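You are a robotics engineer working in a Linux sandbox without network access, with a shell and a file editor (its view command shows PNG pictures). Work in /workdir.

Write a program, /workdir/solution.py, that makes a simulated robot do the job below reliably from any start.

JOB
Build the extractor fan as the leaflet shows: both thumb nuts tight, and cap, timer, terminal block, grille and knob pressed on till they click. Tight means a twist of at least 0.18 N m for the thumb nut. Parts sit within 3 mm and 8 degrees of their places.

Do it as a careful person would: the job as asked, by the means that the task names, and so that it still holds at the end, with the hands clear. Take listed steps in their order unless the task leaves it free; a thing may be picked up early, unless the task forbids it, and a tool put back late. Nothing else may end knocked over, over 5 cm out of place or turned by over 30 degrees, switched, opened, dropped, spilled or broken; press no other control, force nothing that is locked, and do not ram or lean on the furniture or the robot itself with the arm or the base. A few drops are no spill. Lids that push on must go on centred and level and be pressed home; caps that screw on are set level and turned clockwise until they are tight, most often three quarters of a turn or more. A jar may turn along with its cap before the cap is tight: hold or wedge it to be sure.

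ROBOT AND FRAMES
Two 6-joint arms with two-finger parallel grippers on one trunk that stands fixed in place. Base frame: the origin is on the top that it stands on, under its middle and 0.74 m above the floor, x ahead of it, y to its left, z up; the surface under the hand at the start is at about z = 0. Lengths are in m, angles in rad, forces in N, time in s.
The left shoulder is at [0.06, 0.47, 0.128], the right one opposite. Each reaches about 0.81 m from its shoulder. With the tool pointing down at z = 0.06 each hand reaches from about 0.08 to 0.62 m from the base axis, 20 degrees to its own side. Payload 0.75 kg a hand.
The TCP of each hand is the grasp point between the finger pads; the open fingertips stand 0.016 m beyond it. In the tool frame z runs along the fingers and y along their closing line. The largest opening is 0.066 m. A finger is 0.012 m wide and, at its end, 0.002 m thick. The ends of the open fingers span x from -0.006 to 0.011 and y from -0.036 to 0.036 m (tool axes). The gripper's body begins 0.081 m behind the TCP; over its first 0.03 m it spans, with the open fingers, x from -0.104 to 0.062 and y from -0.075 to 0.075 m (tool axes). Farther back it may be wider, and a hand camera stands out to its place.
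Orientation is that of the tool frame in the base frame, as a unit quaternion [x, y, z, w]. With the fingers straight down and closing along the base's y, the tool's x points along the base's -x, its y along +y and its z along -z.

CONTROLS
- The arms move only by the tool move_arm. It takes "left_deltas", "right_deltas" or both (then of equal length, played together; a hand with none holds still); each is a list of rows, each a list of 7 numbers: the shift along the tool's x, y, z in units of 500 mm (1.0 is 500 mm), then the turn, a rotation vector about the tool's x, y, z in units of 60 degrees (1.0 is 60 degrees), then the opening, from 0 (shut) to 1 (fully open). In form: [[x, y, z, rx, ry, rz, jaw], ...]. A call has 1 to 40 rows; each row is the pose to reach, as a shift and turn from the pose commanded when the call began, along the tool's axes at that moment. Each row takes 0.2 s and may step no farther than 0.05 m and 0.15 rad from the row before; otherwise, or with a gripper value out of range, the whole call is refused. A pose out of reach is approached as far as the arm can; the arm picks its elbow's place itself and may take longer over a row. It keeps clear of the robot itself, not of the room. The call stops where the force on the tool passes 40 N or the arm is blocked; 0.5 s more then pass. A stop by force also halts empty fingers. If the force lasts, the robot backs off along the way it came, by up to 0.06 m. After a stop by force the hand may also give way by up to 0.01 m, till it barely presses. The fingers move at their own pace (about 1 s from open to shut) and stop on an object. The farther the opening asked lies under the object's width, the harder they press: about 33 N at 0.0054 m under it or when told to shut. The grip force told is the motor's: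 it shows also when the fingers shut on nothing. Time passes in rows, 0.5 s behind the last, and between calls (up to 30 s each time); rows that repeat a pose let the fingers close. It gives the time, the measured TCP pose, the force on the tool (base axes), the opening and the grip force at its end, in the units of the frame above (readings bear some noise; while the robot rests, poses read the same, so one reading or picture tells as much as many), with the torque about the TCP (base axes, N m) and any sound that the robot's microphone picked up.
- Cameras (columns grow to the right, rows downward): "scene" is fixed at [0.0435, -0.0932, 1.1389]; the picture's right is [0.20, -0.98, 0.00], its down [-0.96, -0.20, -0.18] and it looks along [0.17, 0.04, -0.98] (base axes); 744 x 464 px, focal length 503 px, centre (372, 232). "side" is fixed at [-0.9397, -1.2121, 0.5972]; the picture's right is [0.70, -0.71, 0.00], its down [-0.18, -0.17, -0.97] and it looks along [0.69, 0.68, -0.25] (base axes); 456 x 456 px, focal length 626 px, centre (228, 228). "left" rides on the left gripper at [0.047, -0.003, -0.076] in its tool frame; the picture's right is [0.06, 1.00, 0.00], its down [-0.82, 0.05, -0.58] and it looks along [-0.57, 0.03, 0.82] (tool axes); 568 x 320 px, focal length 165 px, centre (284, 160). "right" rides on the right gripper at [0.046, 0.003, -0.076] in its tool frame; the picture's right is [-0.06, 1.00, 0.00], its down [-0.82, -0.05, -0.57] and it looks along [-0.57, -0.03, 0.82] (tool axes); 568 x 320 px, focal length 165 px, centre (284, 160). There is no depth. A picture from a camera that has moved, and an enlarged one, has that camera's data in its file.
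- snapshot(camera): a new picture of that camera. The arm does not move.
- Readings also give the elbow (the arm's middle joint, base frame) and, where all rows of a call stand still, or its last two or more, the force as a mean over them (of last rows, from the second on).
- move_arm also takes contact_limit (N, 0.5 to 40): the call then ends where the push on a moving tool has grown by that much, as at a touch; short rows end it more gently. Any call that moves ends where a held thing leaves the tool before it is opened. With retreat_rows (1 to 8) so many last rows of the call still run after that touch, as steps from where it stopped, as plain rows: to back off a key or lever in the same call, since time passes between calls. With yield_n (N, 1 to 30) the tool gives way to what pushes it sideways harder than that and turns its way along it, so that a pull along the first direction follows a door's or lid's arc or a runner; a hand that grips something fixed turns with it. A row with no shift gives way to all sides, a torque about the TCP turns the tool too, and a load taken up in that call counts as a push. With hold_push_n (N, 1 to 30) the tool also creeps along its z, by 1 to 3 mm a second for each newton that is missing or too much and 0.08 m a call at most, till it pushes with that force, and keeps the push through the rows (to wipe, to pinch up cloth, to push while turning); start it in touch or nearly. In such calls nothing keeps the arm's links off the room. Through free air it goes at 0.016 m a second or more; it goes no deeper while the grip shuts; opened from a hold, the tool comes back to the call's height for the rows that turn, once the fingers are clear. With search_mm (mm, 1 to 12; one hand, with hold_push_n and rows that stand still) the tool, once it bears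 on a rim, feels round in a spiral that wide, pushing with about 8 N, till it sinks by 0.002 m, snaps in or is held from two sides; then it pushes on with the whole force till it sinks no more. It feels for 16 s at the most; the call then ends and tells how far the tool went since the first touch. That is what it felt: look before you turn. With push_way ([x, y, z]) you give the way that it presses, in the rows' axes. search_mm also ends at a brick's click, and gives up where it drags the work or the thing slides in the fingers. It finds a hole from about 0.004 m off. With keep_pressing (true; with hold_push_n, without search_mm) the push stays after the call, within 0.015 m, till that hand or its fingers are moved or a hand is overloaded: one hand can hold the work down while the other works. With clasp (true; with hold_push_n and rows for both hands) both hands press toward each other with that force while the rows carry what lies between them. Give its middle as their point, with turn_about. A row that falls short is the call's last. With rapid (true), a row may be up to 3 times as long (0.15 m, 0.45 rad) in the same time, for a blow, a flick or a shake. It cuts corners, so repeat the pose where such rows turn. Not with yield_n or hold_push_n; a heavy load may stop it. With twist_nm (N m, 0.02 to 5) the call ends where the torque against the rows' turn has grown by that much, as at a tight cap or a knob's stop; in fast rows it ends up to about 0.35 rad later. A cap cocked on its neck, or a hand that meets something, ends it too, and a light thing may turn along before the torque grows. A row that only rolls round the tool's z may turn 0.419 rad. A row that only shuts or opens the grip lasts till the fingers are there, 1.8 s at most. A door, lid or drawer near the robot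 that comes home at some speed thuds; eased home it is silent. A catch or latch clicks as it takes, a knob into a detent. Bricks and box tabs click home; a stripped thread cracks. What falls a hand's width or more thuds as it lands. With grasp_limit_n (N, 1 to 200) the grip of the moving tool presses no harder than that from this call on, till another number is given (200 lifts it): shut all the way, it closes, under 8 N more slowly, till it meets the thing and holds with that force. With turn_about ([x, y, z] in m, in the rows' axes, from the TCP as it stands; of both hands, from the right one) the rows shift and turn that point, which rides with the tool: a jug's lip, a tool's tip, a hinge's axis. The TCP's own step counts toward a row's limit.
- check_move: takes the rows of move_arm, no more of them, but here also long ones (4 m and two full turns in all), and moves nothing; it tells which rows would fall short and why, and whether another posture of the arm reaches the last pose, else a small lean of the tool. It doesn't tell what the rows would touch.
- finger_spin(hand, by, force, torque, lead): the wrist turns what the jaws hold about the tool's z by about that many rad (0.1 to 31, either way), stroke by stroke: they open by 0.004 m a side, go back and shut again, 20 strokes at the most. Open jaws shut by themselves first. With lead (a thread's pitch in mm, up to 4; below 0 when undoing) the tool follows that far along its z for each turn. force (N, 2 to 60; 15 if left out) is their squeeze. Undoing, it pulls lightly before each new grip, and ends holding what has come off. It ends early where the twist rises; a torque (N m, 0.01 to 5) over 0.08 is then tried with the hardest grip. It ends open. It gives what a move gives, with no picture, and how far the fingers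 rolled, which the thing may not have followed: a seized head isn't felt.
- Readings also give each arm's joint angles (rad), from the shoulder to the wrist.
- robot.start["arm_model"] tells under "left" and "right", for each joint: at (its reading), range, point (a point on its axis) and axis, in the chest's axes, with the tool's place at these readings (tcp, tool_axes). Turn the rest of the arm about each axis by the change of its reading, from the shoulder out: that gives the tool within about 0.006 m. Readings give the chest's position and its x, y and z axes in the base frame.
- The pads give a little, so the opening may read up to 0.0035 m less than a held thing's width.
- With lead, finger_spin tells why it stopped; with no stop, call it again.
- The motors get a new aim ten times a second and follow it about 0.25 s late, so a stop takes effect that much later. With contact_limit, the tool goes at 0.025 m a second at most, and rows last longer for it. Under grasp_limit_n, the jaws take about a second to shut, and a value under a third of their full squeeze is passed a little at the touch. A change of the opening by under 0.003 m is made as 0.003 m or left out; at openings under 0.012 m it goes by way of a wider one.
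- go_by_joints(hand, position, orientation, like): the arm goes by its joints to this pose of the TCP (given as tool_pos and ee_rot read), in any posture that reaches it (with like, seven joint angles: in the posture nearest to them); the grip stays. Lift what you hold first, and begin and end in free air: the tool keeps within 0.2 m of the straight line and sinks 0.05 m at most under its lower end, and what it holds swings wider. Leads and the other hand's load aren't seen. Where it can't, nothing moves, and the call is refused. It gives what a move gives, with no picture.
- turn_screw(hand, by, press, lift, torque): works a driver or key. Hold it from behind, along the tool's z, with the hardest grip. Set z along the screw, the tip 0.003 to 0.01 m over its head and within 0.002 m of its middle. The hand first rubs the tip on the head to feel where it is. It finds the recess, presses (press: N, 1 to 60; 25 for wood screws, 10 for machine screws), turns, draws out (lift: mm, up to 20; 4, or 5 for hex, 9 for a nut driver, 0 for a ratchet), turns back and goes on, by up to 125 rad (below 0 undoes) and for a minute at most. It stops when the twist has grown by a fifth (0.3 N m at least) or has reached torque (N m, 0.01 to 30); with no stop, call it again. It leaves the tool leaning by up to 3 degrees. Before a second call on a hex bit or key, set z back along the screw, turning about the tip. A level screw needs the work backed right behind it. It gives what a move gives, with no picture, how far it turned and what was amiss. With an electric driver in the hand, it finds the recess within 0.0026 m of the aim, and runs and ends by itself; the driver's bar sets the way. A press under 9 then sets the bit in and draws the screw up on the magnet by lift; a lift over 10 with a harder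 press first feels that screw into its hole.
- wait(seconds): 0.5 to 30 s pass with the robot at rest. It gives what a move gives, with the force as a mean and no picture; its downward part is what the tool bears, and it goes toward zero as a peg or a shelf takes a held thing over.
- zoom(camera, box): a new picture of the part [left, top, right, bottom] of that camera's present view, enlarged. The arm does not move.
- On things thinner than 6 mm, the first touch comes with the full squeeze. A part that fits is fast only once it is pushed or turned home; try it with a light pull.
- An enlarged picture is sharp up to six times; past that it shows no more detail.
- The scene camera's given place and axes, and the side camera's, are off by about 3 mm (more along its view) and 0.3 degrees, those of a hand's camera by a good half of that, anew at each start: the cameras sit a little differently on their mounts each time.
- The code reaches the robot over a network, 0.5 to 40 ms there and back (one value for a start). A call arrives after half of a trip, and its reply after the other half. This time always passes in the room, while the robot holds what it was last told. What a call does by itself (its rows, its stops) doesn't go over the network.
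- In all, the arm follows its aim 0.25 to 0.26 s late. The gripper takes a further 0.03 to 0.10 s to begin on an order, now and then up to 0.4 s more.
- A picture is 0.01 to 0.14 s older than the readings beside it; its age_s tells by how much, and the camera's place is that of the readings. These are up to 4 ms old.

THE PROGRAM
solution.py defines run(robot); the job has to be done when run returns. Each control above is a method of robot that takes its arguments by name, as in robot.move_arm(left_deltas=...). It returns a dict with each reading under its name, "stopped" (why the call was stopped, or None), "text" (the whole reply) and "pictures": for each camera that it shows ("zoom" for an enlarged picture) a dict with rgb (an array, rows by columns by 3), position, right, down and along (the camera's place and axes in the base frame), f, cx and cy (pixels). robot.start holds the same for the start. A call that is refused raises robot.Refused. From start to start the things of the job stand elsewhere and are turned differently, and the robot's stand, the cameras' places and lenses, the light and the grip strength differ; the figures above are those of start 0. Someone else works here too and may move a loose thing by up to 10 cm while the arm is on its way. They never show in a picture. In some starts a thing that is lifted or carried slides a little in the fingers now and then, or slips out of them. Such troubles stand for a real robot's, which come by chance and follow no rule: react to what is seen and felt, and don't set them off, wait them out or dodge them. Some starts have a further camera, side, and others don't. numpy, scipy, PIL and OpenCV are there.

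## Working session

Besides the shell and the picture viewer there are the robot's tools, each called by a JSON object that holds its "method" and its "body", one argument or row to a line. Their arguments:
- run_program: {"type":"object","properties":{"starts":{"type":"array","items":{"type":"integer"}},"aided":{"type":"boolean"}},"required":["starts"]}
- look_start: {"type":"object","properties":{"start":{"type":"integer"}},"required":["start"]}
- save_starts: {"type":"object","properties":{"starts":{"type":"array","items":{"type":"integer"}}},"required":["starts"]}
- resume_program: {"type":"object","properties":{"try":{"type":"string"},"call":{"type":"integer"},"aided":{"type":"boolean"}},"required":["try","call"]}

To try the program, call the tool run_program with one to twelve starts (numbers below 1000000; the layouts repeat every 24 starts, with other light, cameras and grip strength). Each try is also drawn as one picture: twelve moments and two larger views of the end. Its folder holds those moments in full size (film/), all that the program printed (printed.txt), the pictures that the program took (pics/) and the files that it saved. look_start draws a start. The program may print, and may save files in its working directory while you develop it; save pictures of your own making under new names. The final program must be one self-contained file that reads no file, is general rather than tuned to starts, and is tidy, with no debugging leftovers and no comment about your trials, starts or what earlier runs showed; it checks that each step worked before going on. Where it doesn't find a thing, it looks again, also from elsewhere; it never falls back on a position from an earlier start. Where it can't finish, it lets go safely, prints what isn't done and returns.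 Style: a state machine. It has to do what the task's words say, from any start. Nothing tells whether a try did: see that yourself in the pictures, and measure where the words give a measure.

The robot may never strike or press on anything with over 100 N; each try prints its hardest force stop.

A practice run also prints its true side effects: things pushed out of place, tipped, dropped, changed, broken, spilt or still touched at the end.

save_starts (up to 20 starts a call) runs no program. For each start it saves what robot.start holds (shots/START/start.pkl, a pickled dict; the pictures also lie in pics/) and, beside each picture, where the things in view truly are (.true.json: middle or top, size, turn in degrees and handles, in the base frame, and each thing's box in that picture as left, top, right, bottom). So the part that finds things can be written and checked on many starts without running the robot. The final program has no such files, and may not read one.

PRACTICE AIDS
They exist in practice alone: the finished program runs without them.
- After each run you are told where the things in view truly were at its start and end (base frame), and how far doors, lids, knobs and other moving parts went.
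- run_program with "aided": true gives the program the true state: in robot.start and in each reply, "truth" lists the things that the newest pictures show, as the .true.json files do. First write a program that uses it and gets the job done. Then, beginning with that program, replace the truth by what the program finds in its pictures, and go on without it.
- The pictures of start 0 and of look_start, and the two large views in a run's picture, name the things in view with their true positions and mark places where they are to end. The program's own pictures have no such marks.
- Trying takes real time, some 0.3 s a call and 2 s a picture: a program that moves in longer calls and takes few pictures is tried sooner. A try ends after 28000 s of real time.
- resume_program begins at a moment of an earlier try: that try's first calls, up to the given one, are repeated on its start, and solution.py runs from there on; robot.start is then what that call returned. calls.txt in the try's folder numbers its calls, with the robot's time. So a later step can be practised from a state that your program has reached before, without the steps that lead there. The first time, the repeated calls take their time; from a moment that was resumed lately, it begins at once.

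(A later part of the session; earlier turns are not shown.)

```bash
cd /workdir && cat src/c_shapes.py src/d_arm.py
```

```text
# ---------------------------------------------------------------- the parts (sizes in mm)

GREY, FLOOR, DARK = (165, 165, 162), (135, 135, 132), (55, 55, 55)
BLUE, ORANGE, WHITE = (45, 95, 200), (225, 115, 35), (240, 238, 228)
RED, TEAL, BRASS, FOAM, HOLE = (205, 45, 40), (50, 150, 135), (200, 150, 40), (90, 130, 205), (5, 5, 5)
AXIS = (-24, 0)
STUDS = ((82, -62), (-82, 62))
KNOB_SHAFT = (52, 36.2)


def plate_shape():
    shape = Shape(2).box(0, 0, 198.4, 158.6, 4.5, 6, FLOOR)
    shape.box(7, -58, 53.3, 21.4, 6, 6.4, (70, 70, 70), edges='top')
    shape.lathe([(24.75, 6), (24.75, 13.1), (21.4, 13.1), (21.4, 6)], GREY, *AXIS)
    shape.lathe([(14.3, 6), (14.3, 16.2), (11.4, 16.2), (11.4, 6)], DARK, 66, -2)
    scroll = [turn_z((18 * k - 10) * DEG)[:2, 0] * (52.45 + k) + AXIS for k in range(16)]
    for a, b in zip(scroll, scroll[1:]):
        shape.box(*(a + b) / 2, norm(b - a) + .4, 2.9, 6, 44.5, GREY, np.arctan2(*(b - a)[::-1]), 'ridge')
    for stud in STUDS:
        post = [(5.9, 6), (5.9, 64.1), (2.95, 64.1, ANY), (2.95, 79.2), (2, 80.2), (0, 80.2)]
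        shape.lathe(post, GREY, *stud, soft=(2, 3))
    for sign in (1, -1):
        shape.box(0, sign * 73.3, 120, 2.2, 6, 13.3, GREY).box(sign * 93.3, 0, 2.2, 90, 6, 13.3, GREY)
        for y, dx, dy, colour in ((43, 26.7, 40.7, BLUE), (-33, 24.7, 16.7, ORANGE)):
            shape.box(66 + sign * (dx + 3.1) / 2, y, 3.1, dy + 6.2, 6, 14.1, colour)
            shape.box(66, y + sign * (dy + 3.1) / 2, dx + 6.2, 3.1, 6, 14.1, colour)
    return shape




def hood_shape():
    shape = Shape(1.5).box(0, 0, 200, 160, 0, 62, WHITE)
    shape.box(52, 24, 35.5, 84, 62, 76, WHITE, edges='top foot')
    shape.lathe([(33.25, 62), (33.25, 69), (29.6, 69), (29.6, 62)], WHITE, *AXIS)
    shape.lathe([(25.3, 62.05), (0, 62.05)], DARK, *AXIS)
    for yaw in (0, np.pi / 2):
        shape.box(*AXIS, 50.6, 3.8, 59, 62.1, WHITE, yaw, 'ridge')
    for stud in STUDS:
        shape.lathe([(3.85, 62.05), (0, 62.05)], DARK, *stud)
    return shape.lathe([(2.9, 76), (2.9, 84.3), (2.2, 85), (0, 85)], GREY, *KNOB_SHAFT, soft=(1,))


def motor_shape():
    body = [(21, 0), (21, 13.4, (80, 60, 20)), (21, 16, ANY), (21, 20.9, GREY), (19.9, 22, (215, 210, 200))]
    shaft = [(7, 22, BRASS), (7, 24), (3, 24, ANY), (3, 50), (1.9, 51), (0, 51)]
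    return Shape(.7).lathe(body + shaft, ANY)


def impeller_shape():
    profile = [(45.9, 0), (45.9, 2), (12.9, 2), (12.9, 18.5), (3.1, 18.5, HOLE), (3.1, 0)]
    return Shape(.7).lathe(profile, DARK, soft=(2,))


def cap_shape():
    profile = [(10, 0), (10, 10.9, RED), (9.2, 12), (7.1, 12.9), (3.8, 13.6), (0, 13.8)]
    return Shape(.5).lathe(profile, (130, 25, 20), soft=(2, 3, 4))


def capacitor_shape():
    sleeve = (190, 190, 175)
    profile = [(11, 0), (11, 28.4, (30, 30, 30)), (11, 30, sleeve), (11, 36.7), (10, 37.8, WHITE), (0, 37.8)]
    return Shape(.5).lathe(profile, sleeve)


def terminal_shape():
    return Shape(.6).box(0, 0, 23.6, 15.6, .2, 27.8, ORANGE)


def timer_shape():
    return Shape(.7).box(0, 0, 25.6, 39.5, .2, 31.8, BLUE)


def nut_shape():
    profile = [(13.5, 4.5), (13.5, 14.5), (13, 15, (75, 75, 72)), (3.27, 15, HOLE), (3.27, 4.5)]
    return Shape(.5).lathe(profile, (40, 40, 40))


def pad_shape():
    return Shape(1).lathe([(29, 0), (29, 15.8), (28, 17), (0, 17)], FOAM)


def knob_shape():
    return Shape(.5).lathe([(11, 0), (11, 13), (10, 14), (0, 14)], TEAL)


def grille_shape():
    rings = [(radius, 20.75, (DARK, WHITE)[k % 2]) for k, radius in enumerate((33.65, 29.6, 25.6, 21.7, 17.6))]
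    boss = [(14.5, 20.75, WHITE), (14.5, 33.2), (13, 35.5), (0, 35.5)]
    return Shape(.8).lathe([(37.9, 0), (37.9, 20.75)] + rings + boss, WHITE, soft=(7,))


def tray_shape(colour):
    shape = Shape(3).box(0, 0, 246, 246, 0, 4, colour, edges='')
    for sign in (1, -1):
        shape.box(sign * 123, 0, 4, 250, 0, 12, colour, edges='ridge')
        shape.box(0, sign * 123, 250, 4, 0, 12, colour, edges='ridge')
    return shape
# ---------------------------------------------------------------- the arms

JOINT_LOW = np.array([-3.0, -1.78, .2, -3.0, -1.78, -2.98])
JOINT_HIGH = np.array([3.0, 1.19, 3.04, 3.0, 2.15, 2.98])
JOINT_STIFFNESS = np.array([43, 265, 227, 78, 37, 10.4])        # N m / rad
JOINT_DRAG = np.array([2, 14, 8.5, 3, 4, 4.5]) * 1e-3           # lag behind the aim from friction
UPPER_ARM, FOREARM, HAND = np.array([.05955, 0, .3]), .3, .2
FULL_OPENING = .066
# How far joint zeros, the arm's foot and the camera's mount may be from what the robot tells.
FLAW_SPREAD = np.r_[[.012] * 3, [.06] * 3, [.005] * 3, [.007] * 3, [.0017] * 3, [.003] * 3]
PADS = np.array([3.5, 0, 10]) * MM                              # where the fingers pinch, in the tool's frame
TIP_BELOW_PADS = 6 * MM
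# A finger's cross-sections: z, from x, to x, and from y, to y beyond half the opening (mm).
FINGER = np.array([(16, -1.5, 9.5, -.3, 2), (0, -6.5, 12, .5, 6.5), (-20, -15, 16.5, 2.5, 16.5),
                   (-37, -22, 20.5, 4, 23), (-52, -28.5, 30, 5.5, 26), (-74, -24, 24, 6, 28)])
# The rail, the cameras, their bracket and the wrist, with a margin: ranges of x, y and z (mm).
HAND_BLOCKS = (((-32, 32), (-80, 80), (-110, -70)), ((32, 66), (-36, 36), (-95, -69)),
               ((-60, -32), (-36, 36), (-110, -78)), ((-119, -60), (-36, 36), (-140, -91)),
               ((-36, 36), (-40, 40), (-230, -124)))


def hand_at(point, yaw=0., lean=0.):
    """The tool's pose that puts the pads at this point."""
    return tool_pose(point, yaw, lean) @ frame(None, -PADS)


def finger_points(sections, opening, across=2):
    return np.array([(x, y + opening / 2 / MM, z) for z, x0, x1, y0, y1 in sections
                     for x in np.linspace(x0, x1, across) for y in (y0, y1)]) * MM


@functools.cache
def hand_points(opening):
    """Points all over the hand's surface."""
    finger = finger_points(np.vstack([np.linspace(a, b, 4) for a, b in zip(FINGER, FINGER[1:])]), opening, 4)
    blocks = [np.array(list(itertools.product(*(np.linspace(a, b, (b - a) // 14 + 2) for a, b in block)))) * MM
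              for block in HAND_BLOCKS]
    return np.vstack([finger, finger * [1, -1, 1], *blocks])


class Trouble(Exception):
    """A step did not go as it should."""


class Arm:
    """One arm and its camera. All poses are true ones: the readings corrected for the arm's flaws."""

    def __init__(self, robot, side):
        self.robot, self.side = robot, side
        self.sign = -1 if side == 'left' else 1
        self.shoulder = np.array([.06, -self.sign * .47, .128])
        self.flaws = np.zeros(18)
        self.sounds = ''
        self.take(robot.start)
        self.jaw = self.opening
        self.aim = self.joints - self.sag(self.joints)
        self.heading, self.astray = np.zeros(6), False
        self.wide = View(robot.start['pictures'][side])
        self.mount = inv(self.told) @ self.wide.told

    # -- kinematics

    def chain(self, joints):
        """The ideal arm's tool pose, joint axes and points on them."""
        waist = turn_z(self.sign * joints[0])
        upper = waist @ turn_y(joints[1])
        fore = upper @ turn_y(joints[2])
        rolled = fore @ turn_z(self.sign * joints[3])
        hand = rolled @ turn_y(joints[4]) @ turn_z(self.sign * joints[5])
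        elbow = self.shoulder + upper @ UPPER_ARM
        wrist = elbow + FOREARM * fore[:, 2]
        axes = [self.sign * UP, waist[:, 1], waist[:, 1], self.sign * fore[:, 2], rolled[:, 1],
                self.sign * hand[:, 2]]
        points = [self.shoulder, self.shoulder, elbow, wrist, wrist, wrist]
        return frame(hand, wrist + HAND * hand[:, 2]), np.array(axes), np.array(points)

    def ideal_joints(self, pose):
        x, y, z = pose[:3, 3] - HAND * pose[:3, 2] - self.shoulder
        upper, crook = norm(UPPER_ARM), np.arctan2(UPPER_ARM[0], UPPER_ARM[2])
        span = np.clip(norm([x, y, z]), .02, upper + FOREARM - 1e-6)
        heading = np.arctan2(y, x)
        lift = np.arctan2(np.hypot(x, y), z) - crook - np.arccos(
            (upper ** 2 + span ** 2 - FOREARM ** 2) / (2 * upper * span))
        bend = np.pi + crook - np.arccos((upper ** 2 + FOREARM ** 2 - span ** 2) / (2 * upper * FOREARM))
        hand = (turn_z(heading) @ turn_y(lift + bend)).T @ pose[:3, :3]
        return np.array([self.sign * heading, lift, bend, self.sign * np.arctan2(hand[1, 2], hand[0, 2]),
                         np.arccos(np.clip(hand[2, 2], -1, 1)),
                         self.sign * np.arctan2(hand[2, 1], -hand[2, 0])])

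    def foot(self, flaws):
        return moved(frame(None, self.shoulder), flaws[6:12]) @ frame(None, -self.shoulder)

    def pose_at(self, joints, flaws=None):
        flaws = self.flaws if flaws is None else flaws
        return self.foot(flaws) @ self.chain(joints + flaws[:6])[0]

    def camera_at(self, joints, flaws=None):
        flaws = self.flaws if flaws is None else flaws
        return self.pose_at(joints, flaws) @ moved(self.mount, flaws[12:])

    def joints_for(self, pose):
        return self.ideal_joints(inv(self.foot(self.flaws)) @ pose) - self.flaws[:6]

    def reaches(self, pose):
        joints = self.joints_for(pose)
        return bool((joints > JOINT_LOW).all() and (joints < JOINT_HIGH).all()
                    and joints[2] > .5 and joints[4] > .15)

    def jacobian(self, joints):
        pose, axes, points = self.chain(joints + self.flaws[:6])
        return np.vstack([np.cross(axes, pose[:3, 3] - points).T, axes.T])

    def sag(self, joints):
        """How far the arm's own weight pulls the joints past their aim."""
        reach = norm((self.chain(joints)[2][3] - self.shoulder)[:2])
        return np.array([0, .038 * reach, .004, 0, 0, 0])

    @property
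    def pose(self):
        return self.pose_at(self.joints)

    # -- moving

    def take(self, reply):
        self.reply = reply
        self.told = frame(Rotation.from_quat(reply[self.side + '_ee_rot']).as_matrix(),
                          reply[self.side + '_tool_pos'])
        self.joints = self.ideal_joints(self.told)
        self.opening = reply[self.side + '_opening']
        self.sounds += ' '.join(line for line in reply['text'].splitlines() if line.startswith('heard'))

    def send(self, aims, **options):
        """Run the joints through these aims, in rows that the robot accepts."""
        rows, last = [], self.aim
        for aim in aims:
            change = between(self.chain(last)[0], self.chain(aim)[0])
            count = int(max(norm(change[:3]) / .04, norm(change[3:]) / .13)) + 1
            rows += list(np.linspace(last, aim, count + 1)[1:])
            last = aim
        for first in range(0, len(rows), 22):
            origin, deltas = inv(self.chain(self.aim)[0]), []
            for self.aim in rows[first:first + 22]:
                change = between(np.eye(4), origin @ self.chain(self.aim)[0])
                deltas.append([*(change / np.repeat([.5, np.pi / 3], 3)).tolist(),
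                               float(np.clip(self.jaw / FULL_OPENING, 0, 1))])
            self.take(self.robot.move_arm(**{self.side + '_deltas': deltas}, **options))
            if self.reply['stopped'] or 'out of reach' in self.reply['text']:
                self.lose_aim()
                raise Trouble(self.reply['stopped'] or 'a pose is out of reach')

    def travel(self, *poses, pace=.03):
        """Go through free air along straight lines, easing in and out."""
        way = [self.joints]
        for pose in poses:
            if not self.reaches(pose):
                raise Trouble('a pose is out of reach')
            start, goal = way[-1], self.joints_for(pose)
            origin = self.pose_at(start)[:3, 3]
            count = int(max(norm(pose[:3, 3] - origin) / pace, np.abs(goal - start).max() / (4 * pace))) + 2
            for t in np.linspace(0, 1, count + 1)[1:]:
                t -= np.sin(2 * np.pi * t) / 12
                blend = start + t * (goal - start)
                straight = frame(self.pose_at(blend)[:3, :3], origin + t * (pose[:3, 3] - origin))
                joints = self.joints_for(straight)
                way.append(joints if self.reaches(straight) and np.abs(joints - blend).max() < 1 else blend)
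        aims, lead = [], self.aim - self.joints + self.sag(self.joints)
        for before, joints in zip(way, way[1:]):
            lead = np.clip(lead + 8 * (joints - before), -JOINT_DRAG, JOINT_DRAG)
            aims.append(joints - self.sag(joints) + lead)
        self.send(aims + aims[-1:])
        self.heading = lead / JOINT_DRAG

    def creep(self, pose, pace=.002):
        """Go a short way from where the tool is, allowing for the friction in the joints."""
        change = self.joints_for(pose) - self.joints
        heading = np.where(np.abs(change) > 8e-4, np.sign(change), self.heading)
        start = self.aim + .7 * (heading - self.heading) * JOINT_DRAG
        count = int(norm(pose[:3, 3] - self.pose[:3, 3]) / pace) + 1
        self.heading = heading
        self.send([start + change * t for t in (*np.linspace(0, 1, count + 1)[1:], 1)])

    def settle(self, pose, tolerance=.5 * MM, tries=4):
        """Come down to a pose from above, and correct until the tool is right over it."""
        if self.pose[2, 3] > pose[2, 3] + .012:
            self.travel(raised(pose, .008), pace=.012)
        self.creep(raised(pose, .004))
        for _ in range(tries):
            self.creep(frame(pose[:3, :3], [*pose[:2, 3], min(pose[2, 3], self.pose[2, 3] + .001)]))
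            if norm((self.pose - pose)[:2, 3]) < tolerance:
                break

    def push(self, depth, force, pace=.002):
        """Go straight down by depth, then bear down with this force."""
        start, lead = self.pose, self.aim - self.joints
        down = self.joints_for(raised(start, -MM)) - self.joints
        heading = np.where(np.abs(down) > 4e-4, np.sign(down), self.heading)
        lead = lead + .7 * (heading - self.heading) * JOINT_DRAG
        self.heading = heading
        aims = [self.joints_for(raised(start, -d)) + lead for d in np.linspace(0, depth, int(depth / pace) + 2)[1:]]
        give = -self.jacobian(self.joints)[2] / JOINT_STIFFNESS
        aims += [aims[-1] + give * f for f in np.linspace(0, force, int(force / 3) + 2)[1:]]
        self.send(aims + aims[-1:])

    def relax(self):
        """Stop bearing on whatever the tool touches."""
        self.heading = np.zeros(6)
        self.send([self.joints - self.sag(self.joints)] * 2)

    def grip(self, opening, squeeze=200):
        self.jaw = opening
        self.send([self.aim] * 2, grasp_limit_n=squeeze)

    def lose_aim(self):
        """The robot has changed the arm's aim by itself: guess it until it can be set anew."""
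        self.aim, self.heading, self.astray = self.joints - self.sag(self.joints), np.zeros(6), True

    def regain_aim(self):
        """In free air, set the aim to a known pose."""
        pose = self.chain(self.aim)[0]
        self.take(self.robot.go_by_joints(hand=self.side, position=pose[:3, 3].tolist(),
                                          orientation=Rotation.from_matrix(pose[:3, :3]).as_quat().tolist(),
                                          like=list(self.reply[self.side + '_joint angles'])))
        self.astray = False

    # -- looking

    def look(self, points=None):
        """A picture from the hand's camera, enlarged so that it just holds these points."""
        self.wide.pose = self.camera_at(self.joints)
        view = photograph(self.robot, self.side, self.wide, points)
        view.joints = self.ideal_joints(view.told @ inv(self.mount))
        view.pose, view.tool = self.camera_at(view.joints), self.pose_at(view.joints)
        for sign in (1, -1):
            for k in range(len(FINGER) - 1):
                hull = finger_points(FINGER[k:k + 2] + [0, -1.5, 1.5, -.7, 1.5], self.opening)
                view.cover(apply(view.tool, hull * [1, sign, 1]), 2)
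        return view

    def calibrate(self, sightings, landmark, doubt):
        """Find the arm's flaws, and the landmark's pose, from sightings of it.

        A sighting: joint readings, the landmark's pose before the camera, and a weight matrix."""
        spread = np.r_[FLAW_SPREAD, doubt]

        def misfit(scaled):
            flaws, pose = (scaled * spread)[:18], moved(landmark, (scaled * spread)[18:])
            return np.concatenate([scaled] + [weight @ between(pose, self.camera_at(joints, flaws) @ seen)
                                              for joints, seen, weight in sightings])

        scaled = np.r_[self.flaws / FLAW_SPREAD, np.zeros(6)]
        for _ in range(3):
            now = misfit(scaled)
            slope = np.array([misfit(scaled + 1e-3 * unit) - now for unit in np.eye(24)]).T / 1e-3
            scaled -= np.linalg.lstsq(slope, now, rcond=None)[0]
        self.flaws = (scaled * spread)[:18]
        return moved(landmark, (scaled * spread)[18:]), norm(misfit(scaled)[24:].reshape(-1, 6), axis=1)


def photograph(robot, camera, wide, points=None):
    """A new picture, enlarged around these points; wide is the camera's whole view."""
    if points is not None:
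        pixels = np.clip(wide.project(points), 0, wide.size)
        low, high = pixels.min(0), pixels.max(0)
        size = wide.size * np.clip(((high - low) / wide.size).max(), 1 / 6, 1)
        if size[0] < .95 * wide.size[0]:
            corner = np.clip((low + high - size) / 2, 0, wide.size - size)
            box = [int(x) for x in (*corner, *(corner + size))]
            return View(robot.zoom(camera=camera, box=box)['pictures']['zoom'])
    return View(robot.snapshot(camera=camera)['pictures'][camera])
```

```bash
cd /workdir && cat src/e_parts.py src/f_bench.py
```

```text
# ---------------------------------------------------------------- what is known of the things

QUARTER_X, QUARTER_Y = turn([np.pi / 2, 0, 0]), turn([0, np.pi / 2, 0])


class Part:
    """A thing, and where it is: on the table, in a hand or on another part (sizes are given in mm).

    pinch, width: the point at which it is gripped, and how wide it is there.
    on, seat: the part that takes it, and its place on that part.
    entry: how far above its seat it meets its socket or shaft.
    sides: in how many turns about its height it looks alike (0: it is round)."""

    def __init__(self, name, shape, colour, size, pinch, width=None, on=None, seat=(0, 0, 0), entry=0, sides=0,
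                 clicks=False, squeeze=200):
        self.name, self.shape, self.colour, self.size = name, shape, colour, np.array(size) * MM
        self.pinch, self.width = np.array(pinch) * MM, (width or size[0]) * MM
        self.on, self.seat, self.entry = on, np.array(seat) * MM, entry * MM
        self.sides, self.clicks, self.squeeze = sides, clicks, squeeze
        self.host, self.local = None, None
        self.ruled_out = []

    @property
    def pose(self):
        return self.local if self.host is None else self.host.pose @ self.local

    def put(self, pose, host=None):
        self.host, self.local = host, pose if host is None else inv(host.pose) @ pose

    @property
    def middle(self):
        return apply(self.pose, self.size * UP / 2)

    def corners(self, margin=0., pose=None):
        signs = np.array(list(itertools.product((-1, 1), repeat=3)))
        return apply(self.pose if pose is None else pose, signs * (self.size / 2 + margin) + self.size * UP / 2)

    def distances(self, points, limit):
        """How far these points are from the part, up to limit."""
        local = apply(inv(self.pose), points)
        near = (np.abs(local - self.size * UP / 2) < self.size / 2 + limit).all(1)
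        distances = np.full(len(points), limit)
        if near.any():
            distances[near] = np.minimum(self.shape.distance(local[near]), limit)
        return distances

    def resting(self, spot, axes):
        """The pose in which it rests on this spot, turned as these axes tell."""
        middle = spot + np.abs(axes[2]) @ self.size / 2 * UP
        return frame(axes, middle - axes[:, 2] * self.size[2] / 2)

    def attitudes(self):
        """The turns in which to look for it."""
        if not self.sides:
            return [np.eye(3)]
        leans = [np.eye(3), QUARTER_X, QUARTER_Y] if self.sides == 2 else [np.eye(3)]
        step = 15 if self.sides == 2 else 5
        return [turn_z(yaw * DEG) @ lean for lean in leans for yaw in range(0, 360 // self.sides, step)]


def fan_parts():
    """The fan's parts, in the leaflet's order."""
    plate = Part('back plate', plate_shape(), (144, 140, 128), (200, 160, 80), (28.3, -1, 26), 3, sides=1)
    motor = Part('motor', motor_shape(), (210, 202, 180), (42, 42, 51), (0, 0, 16),
                 on=plate, seat=(*AXIS, 6), entry=7.1)
    impeller = Part('impeller', impeller_shape(), (63, 62, 58), (92, 92, 19), (0, 0, 11), 26,
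                    on=motor, seat=(0, 0, 24), entry=27)
    cap = Part('cap', cap_shape(), (206, 72, 62), (20, 20, 14), (0, 0, 8.5),
               on=motor, seat=(0, 0, 42.5), entry=8.5, clicks=True)
    terminal = Part('terminal block', terminal_shape(), (220, 125, 50), (24, 16, 28), (0, 0, 19),
                    on=plate, seat=(66, -33, 6), entry=8.1, sides=2, clicks=True)
    capacitor = Part('capacitor', capacitor_shape(), (220, 213, 193), (22, 22, 38), (0, 0, 26),
                     on=plate, seat=(66, -2, 6), entry=10.2)
    timer = Part('timer', timer_shape(), (75, 120, 189), (26, 40, 32), (0, 0, 21),
                 on=plate, seat=(66, 43, 6), entry=8.1, sides=2, clicks=True)
    hood = Part('hood', hood_shape(), (240, 235, 215), (200, 160, 85), (52, 0, 72.5), 35.5,
                on=plate, seat=(0, 0, 6), entry=15, sides=1)
    nuts = [Part('thumb nut', nut_shape(), (75, 73, 68), (27, 27, 15), (0, 0, 10),
                 on=plate, seat=(*stud, 68), entry=12) for stud in STUDS]
    pad = Part('filter pad', pad_shape(), (80, 107, 151), (58, 58, 17), (0, 0, 15.5),
               on=hood, seat=(*AXIS, 62), entry=7, squeeze=6)
    knob = Part('knob', knob_shape(), (75, 168, 148), (22, 22, 14), (0, 0, 8.5),
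                on=hood, seat=(*KNOB_SHAFT, 76), entry=9, clicks=True)
    grille = Part('grille', grille_shape(), (225, 220, 200), (76, 76, 35.5), (0, 0, 29.5), 29,
                  on=hood, seat=(*AXIS, 62), entry=7, clicks=True)
    return [plate, motor, impeller, cap, terminal, capacitor, timer, hood, *nuts, pad, knob, grille]


def trays():
    return [Part(name, tray_shape(colour), colour, (250, 250, 12), (0, 0, 4), sides=4)
            for name, colour in (('green tray', (101, 144, 104)), ('blue tray', (100, 140, 180)))]


def surroundings():
    """The robot's own feet and mast, and the far end of the table, where the leaflet leans."""
    shape = Shape().lathe([(48, 0), (48, 40), (32, 40), (32, 600), (0, 600)], DARK, outlined=False)
    for y in (-470, 470):
        shape.lathe([(105, 0), (105, 30), (75, 30), (75, 180), (0, 180)], DARK, 60, y, outlined=False)
    for step in range(6):
        shape.box(720 + 30 * step, 0, 400, 1200, 0, 45 * (step + 1), DARK, edges='')
    part = Part('surroundings', shape, DARK, (2000, 2000, 600), (0, 0, 0))
    part.put(np.eye(4))
    return part


# ---------------------------------------------------------------- finding things

TABLE = (200, 185, 150)
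CELL = .002
FIELD = np.stack(np.meshgrid(np.arange(.03, .55, CELL), np.arange(-.42, .62, CELL), 0., indexing='ij'), -1)[:, :, 0]


def tone(rgb):
    """Brightness and two colour ratios, all as logarithms."""
    log = np.log(np.asarray(rgb, 'f4') + 15)
    return np.stack([log.mean(-1), log[..., 0] - log[..., 1], log[..., 2] - log[..., 1]], -1)


def likeness(tones, colour):
    wanted = tone(colour)
    spread = .05 + .22 * norm(wanted[1:])
    return np.exp(-.5 * np.square((tones - wanted) / [.35, spread, spread]).sum(-1))


def tint_of(view):
    """What the light and the camera add to each tone, judged by the table's top."""
    tones = tone(view.rgb[::4, ::4]).reshape(-1, 3) - tone(TABLE)
    table = tones[(np.abs(tones) < [.45, .12, .15]).all(1)]
    return np.median(table, 0) if len(table) > 200 else np.zeros(3)


def likely_spots(view, part, count):
    """Where the picture shows a patch of the part's size and colour: (score, spot), the best first."""
    sizes = np.sort(part.size)[1:] if part.sides == 2 else part.size[:2]
    inner = min(sizes) / 2 - .003
    outer = (norm(sizes) if part.sides else sizes[0]) / 2 + .003
    pixels = view.project(FIELD + (part.pinch[2] + .005) * UP)
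    rgb = view.sample(pixels, .7)
    seen = view.shows(pixels.reshape(-1, 2)).reshape(rgb.shape[:2])
    alike = (likeness(tone(rgb) - view.tint, part.colour) * seen).astype('f4')
    disc = cv2.getStructuringElement(cv2.MORPH_ELLIPSE, (2 * int(inner / CELL) + 1,) * 2)
    fill = cv2.filter2D(alike, -1, disc / disc.sum(), borderType=cv2.BORDER_CONSTANT)
    contrast = 0
    for way in (turn_z(k * np.pi / 6)[:2, 0] / CELL for k in range(12)):
        a, b = (np.roll(rgb, np.round(way * radius).astype(int), (0, 1)) for radius in (inner, outer))
        step = np.abs(a - b).sum(-1) / ((a + b).sum(-1) / 2 + 180)
        contrast = contrast + step / (step + .06) / 12
    score, spots = fill * contrast ** 2, []
    for _ in range(count):
        cell = np.unravel_index(score.argmax(), score.shape)
        spots.append((score[cell], FIELD[cell]))
        score[norm(FIELD - FIELD[cell], axis=2) < outer] = 0
    return [(score, spot) for score, spot in spots if score > max(.03, .3 * spots[0][0])]


def recognise(view, part, spot, reach, others=()):
    """The best fit of the part within about reach of this spot, in any attitude: (score, pose)."""
    pixels = reach * view.focal / norm(view.pose[:3, 3] - spot)
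    guesses = []
    for axes in part.attitudes():
        pose = part.resting(spot, axes)
        score, shift = best_shift(view, part.shape, pose, pixels, others)
        height = spot[2] + part.size[2] / 2
        pixel = view.project([*spot[:2], height])
        change = view.at_height(pixel + shift, height) - view.at_height(pixel, height)
        guesses.append((score, frame(axes, pose[:3, 3] + change)))
    guesses.sort(key=lambda guess: -guess[0])
    fits = [fit([view], part.shape, pose, (.01, .01, .002, .002, .002, .2), (8, 6, 4, 3, 2.5, 2.5), others)
            for _, pose in guesses[:4]]
    pose, score, _ = max(fits, key=lambda result: result[1])
    return score, pose


def search(view, part, others=(), count=4):
    """The places where the picture may show the part: (score, pose), the best first."""
    reach = .06 if part.size[0] > .1 else .008
    found = []
    for patch, spot in likely_spots(view, part, 2 if part.size[0] > .1 else count):
        score, pose = recognise(view, part, spot + .002 * UP, reach, others)
        found.append((score * np.sqrt(patch), pose))
    return sorted(found, key=lambda result: -result[0])


# ---------------------------------------------------------------- the bench: seeing and planning

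CRUISE = .15                # the tool's height on its way across the table
ELBOW_ROOM = .008           # nearer than this, a thing counts as in the way
ON_TABLE = (.005, .005, .002, .003, .003, .05)      # doubts about a pose: shifts and turns
IN_HAND = (.003, .003, .002, .006, .006, .03)
ASKEW = (.004, .004, .004, .05, .05, .05)
# Where the hand looks at the back plate from, to calibrate itself: yaw, lean, height, distance.
CALIBRATION_VIEWS = ((0, 10, .2, .06), (55, 0, .17, .02), (130, 0, .16, .02), (55, 25, .16, .1),
                     (0, -20, .15, -.04), (-55, 20, .16, .09), (-130, 0, .16, .02), (-15, 30, .15, .12))
SPOTS = np.array(list(itertools.product(np.arange(.1, .47, .02), np.arange(-.3, .53, .02), [0.])))


def bearing(vector):
    return np.arctan2(vector[1], vector[0])


def stands(part):
    return tilt_of(part.pose) < 30 * DEG


class Bench:
    """The arms and the things before them."""

    def __init__(self, robot):
        self.robot = robot
        self.arms = self.left, self.right = Arm(robot, 'left'), Arm(robot, 'right')
        self.parts, self.trays, self.fixed = fan_parts(), trays(), surroundings()
        self.plate, self.hood, self.nuts = self.parts[0], self.parts[7], self.parts[8:10]
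        self.scene, self.scene_fix = View(robot.start['pictures']['scene']), np.eye(4)

    def things(self, *skip):
        return [p for p in self.parts + self.trays if p.local is not None and p not in skip]

    def neighbours(self, part):
        """The shapes and poses of the parts that may hide some of this one."""
        return [(p.shape, p.pose) for p in self.things(part, *self.trays)
                if norm(p.middle - part.middle) < (norm(p.size) + norm(part.size)) / 2 + .03]

    def floor_under(self, point):
        on_tray = any(np.abs(apply(inv(tray.pose), point)[:2]).max() < .125
                      for tray in self.trays if tray.local is not None)
        return np.array([*point[:2], .004 * on_tray])

    # -- seeing

    def scene_view(self):
        view = photograph(self.robot, 'scene', self.scene, FIELD[[0, 0, -1, -1], [0, -1, 0, -1]])
        view.pose = self.scene_fix @ view.told
        return view

    def take_stock(self, view):
        """Check that each loose thing is still at its place, and look for those that are not."""
        view.tint = tint_of(view)
        loose = [self.hood, *self.trays] + sorted(set(self.parts) - {self.hood}, key=lambda p: -p.size[:2].prod())
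        missing = []
        for part in [p for p in loose if p.host is None]:
            if part.local is None or not self.still_there(view, part):
                missing.append(part)
                part.local = None
        for part in self.things(*self.trays):
            view.cover(apply(part.pose, part.shape.points))
        for part in missing:
            self.find(view, part)
            if part.local is not None and part not in self.trays:
                view.cover(apply(part.pose, part.shape.points))

    def still_there(self, view, part):
        if part in self.trays:
            return True
        shown = self.hood if part is self.plate and self.hood.host is part else part
        pose, score, _ = fit([view], shown.shape, shown.pose, ON_TABLE, (4, 3, 2.5), self.neighbours(shown))
        return score > .3 and norm(between(shown.pose, pose)[:2]) < .006

    def find(self, view, part):
        for score, pose in search(view, part):
            if score > .14 and all(norm((pose[:3, 3] - spot)[:2]) > .015 for spot in part.ruled_out):
                part.put(pose)
                part.put(part.resting(self.floor_under(part.middle) * (part not in self.trays or [1, 1, 0]),
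                                      pose[:3, :3]))
                return

    def measure(self, arm, part, doubt, view=None):
        """Refine a part's pose with a hand's camera; what it is mounted on follows."""
        view = view or arm.look(part.corners(.008))
        others, pose = self.neighbours(part), part.pose
        best = fit([view], part.shape, pose, doubt, others=others)
        if best[1] < .45:
            reach = .012 * view.focal / norm(view.pose[:3, 3] - part.middle)
            pose = shifted_in(view, pose, best_shift(view, part.shape, pose, reach, others)[1])
            second = fit([view], part.shape, pose, ASKEW, others=others)
            best = second if second[1] > best[1] + .05 else best
        if best[1] < .3:
            raise Trouble(f'the {part.name} is not where it was')
        part.put(best[0], part.host)

    def measure_fan(self, arm):
        """Refine the pose of the back plate and all that is on it."""
        shown = self.hood if self.hood.host is self.plate else self.plate
        local = inv(self.plate.pose) @ shown.pose
        self.measure(arm, shown, ON_TABLE)
        pose = shown.pose
        self.plate.put(pose @ inv(local))
        shown.put(pose, shown.host)

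    def calibrate(self, arm, doubt):
        """Look at the back plate from all round, to learn where the hand truly is."""
        plate, rough, sightings = self.plate, self.plate.pose, []
        ahead = bearing(rough[:3, 3] - arm.shoulder)
        for yaw, lean, height, back in CALIBRATION_VIEWS:
            yaw = ahead + yaw * DEG
            point = rough[:3, 3] + height * UP - back * turn_z(yaw)[:, 0]
            poses = [tool_pose(point - pull * turn_z(ahead)[:, 0], yaw, lean * DEG) for pull in np.arange(0, .2, .02)]
            arm.travel(next((pose for pose in poses if arm.reaches(raised(pose, .02))), poses[-1]))
            view, pose = arm.look(plate.corners(.01)), plate.pose
            if len(sightings) < 3:
                guesses = [moved(pose, np.array([0, 0, rise, 0, 0, spin]))
                           for rise in (-.012, 0, .012) for spin in np.arange(-2, 3) * .05]
                _, shift, pose = max(((*best_shift(view, plate.shape, guess, 30 if sightings else 50), guess)
                                      for guess in guesses), key=lambda result: result[0])
                pose = shifted_in(view, pose, shift)
            pose, score, covariance = fit([view], plate.shape, pose, [.02] * 3 + [.1] * 3, (8, 6, 4, 2.5, 2.5))
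            if score > .35:
                weight = inv(np.linalg.cholesky(covariance + np.diag(np.repeat([.0003, .0025], 3) ** 2)))
                sightings.append((view.joints, inv(view.pose) @ pose, weight))
                pose, misfits = arm.calibrate(sightings, rough, doubt)
                plate.put(pose)
        if len(sightings) < 5 or misfits.max() > 6:
            raise Trouble(f'the {arm.side} hand could not calibrate itself on the back plate')

    def correct_scene(self):
        """Set the scene camera right by the back plate, whose true pose is known now."""
        view, plate = self.scene_view(), self.plate
        pose = shifted_in(view, plate.pose, best_shift(view, plate.shape, plate.pose, 16)[1])
        pose, score, _ = fit([view], plate.shape, pose, (.02, .02, .015, .001, .001, .02), (6, 4, 3, 2.5, 2.5))
        if score > .25:
            self.scene_fix = plate.pose @ inv(pose) @ self.scene_fix
        for part in self.things(plate):
            part.local = None

    def top_is_marked(self, arm, part):
        """Whether the block's face at its top bears the screws or dots of its true top."""
        view = arm.look(part.corners(.008))
        self.measure(arm, part, ON_TABLE, view)
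        long_side = np.eye(3)[part.size[:2].argmax()]
        line = np.linspace(-.4, .4, 40)[:, None] * part.size * long_side + part.size * UP
        beside = .36 * part.size * np.cross(UP, long_side)
        middle, *sides = (tone(view.sample(view.project(apply(part.pose, line + k * beside)), 1.))
                          for k in (0, -1, 1))
        return (norm((middle - np.median(np.vstack(sides), 0))[:, 1:], axis=1) > .3).mean() > .15

    # -- planning

    def crowding(self, points, *skip):
        """How close these points come to things; infinite where they touch."""
        distances = np.array([np.minimum(points[:, 2], ELBOW_ROOM)] + [
            part.distances(points, ELBOW_ROOM) for part in [self.fixed, *self.things(*skip)]])
        return np.square(1 - distances / ELBOW_ROOM).sum() if distances.min() > .0007 else np.inf

    def cost(self, arm, pose, opening, *skip, cruise=CRUISE):
        """How awkward a pose of the hand is; infinite where it can't be had."""
        if not (arm.reaches(pose) and arm.reaches(cruising(pose, cruise + .01))):
            return np.inf
        joints = arm.joints_for(pose)
        crowding = self.crowding(apply(pose, hand_points(round(opening, 3))), *skip)
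        return crowding + .3 * joints[5] ** 2 + .3 * joints[3] ** 2 + 1.5 * (1 + pose[2, 2])

    def viewpoint(self, arm, point, distance, yaws=np.arange(0, 360, 30) * DEG, leans=(0, 25, 45)):
        """The cost and the pose of the easiest view of a point."""
        poses = [hand_at(point, yaw, lean * DEG) @ frame(None, (-.015, 0, -distance))
                 for yaw in yaws for lean in leans]
        return min(((self.cost(arm, pose, FULL_OPENING), pose) for pose in poses), key=lambda way: way[0])

    def grips(self, arm, part, leans):
        """The ways to take a part: (cost, tool pose in the part's frame, opening), the easiest first."""
        pose, ways = part.pose, []
        point = apply(pose, part.pinch)
        if not stands(part):
            point = part.middle + .002 * pose[:3, 2]
            point[2] = max(point[2], self.floor_under(point)[2] + .0115)
        if part.sides:
            flat = [k for k in range(1 if part.sides == 1 else 3) if abs(pose[2, k]) < .5]
            closings = [(bearing(pose[:3, k]) + side * np.pi / 2, part.size[k] if k else part.width)
                        for k in flat for side in (1, -1)]
        else:
            closings = [(yaw * DEG, part.width) for yaw in range(0, 360, 15)]
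        for (yaw, width), lean in itertools.product(closings, leans):
            tool = hand_at(point, yaw, lean * DEG)
            for gap, penalty in ((.006, 0), (.003, 3)):
                opening = min(width + 2 * gap, FULL_OPENING)
                cost = self.cost(arm, tool, opening, cruise=cruise_for(part)) + penalty
                if cost < np.inf:
                    ways.append((cost, inv(pose) @ tool, opening))
                    break
        return sorted(ways, key=lambda way: way[0])

    def easiest_seat(self, arm, part, grip, opening):
        """The cost and the pose, on the part that takes it, of the easiest way round to mount a part."""
        step = 360 // part.sides if part.sides else 15
        seats = [upright(part.seat, yaw * DEG) for yaw in range(0, 360, step)]
        costs = [self.cost(arm, part.on.pose @ seat @ grip, opening, part, cruise=cruise_for(part)) for seat in seats]
        return min(costs), seats[np.argmin(costs)]

    def free_spots(self, part):
        """Places on the table or a tray with room for a part, the nearest first."""
        radius = norm(np.sort(part.size)[1:]) / 2 if part.sides else part.size[0] / 2
        ring = np.array([turn_z(k * np.pi / 24)[:, 0] for k in range(48)])
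        around = np.vstack([ring * r for r in np.arange(radius + .016, 0, -.008)]) + .009 * UP
        for spot in sorted(SPOTS, key=lambda spot: norm((spot - part.middle)[:2])):
            spot = self.floor_under(spot)
            level = all(self.floor_under(spot + (radius + .012) * way)[2] == spot[2] for way in ring[::6])
            if level and self.crowding(around + spot, part) < 1:
                yield spot

    def easiest_spot(self, arm, part, grips, axes, suits):
        """Where to set a part down, turned as axes but for its yaw: (grip, opening, pose) or None."""
        best, tried = (np.inf, None), 0
        for spot in self.free_spots(part):
            for yaw in range(0, 360, 30):
                pose = part.resting(spot, turn_z(yaw * DEG) @ axes)
                for first, grip, opening in grips:
                    cost = first + self.cost(arm, pose @ grip, opening, part) + .05 * tried
                    if cost < best[0] and suits(pose):
                        best = cost, (grip, opening, pose)
            tried += best[0] < np.inf
            if tried > 25:
                break
        return best[1]


def cruise_for(part):
    return CRUISE + .03 * (part.pinch[2] > .05)


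def cruising(pose, height=CRUISE):
    return raised(pose, max(height - pose[2, 3], 0))
```

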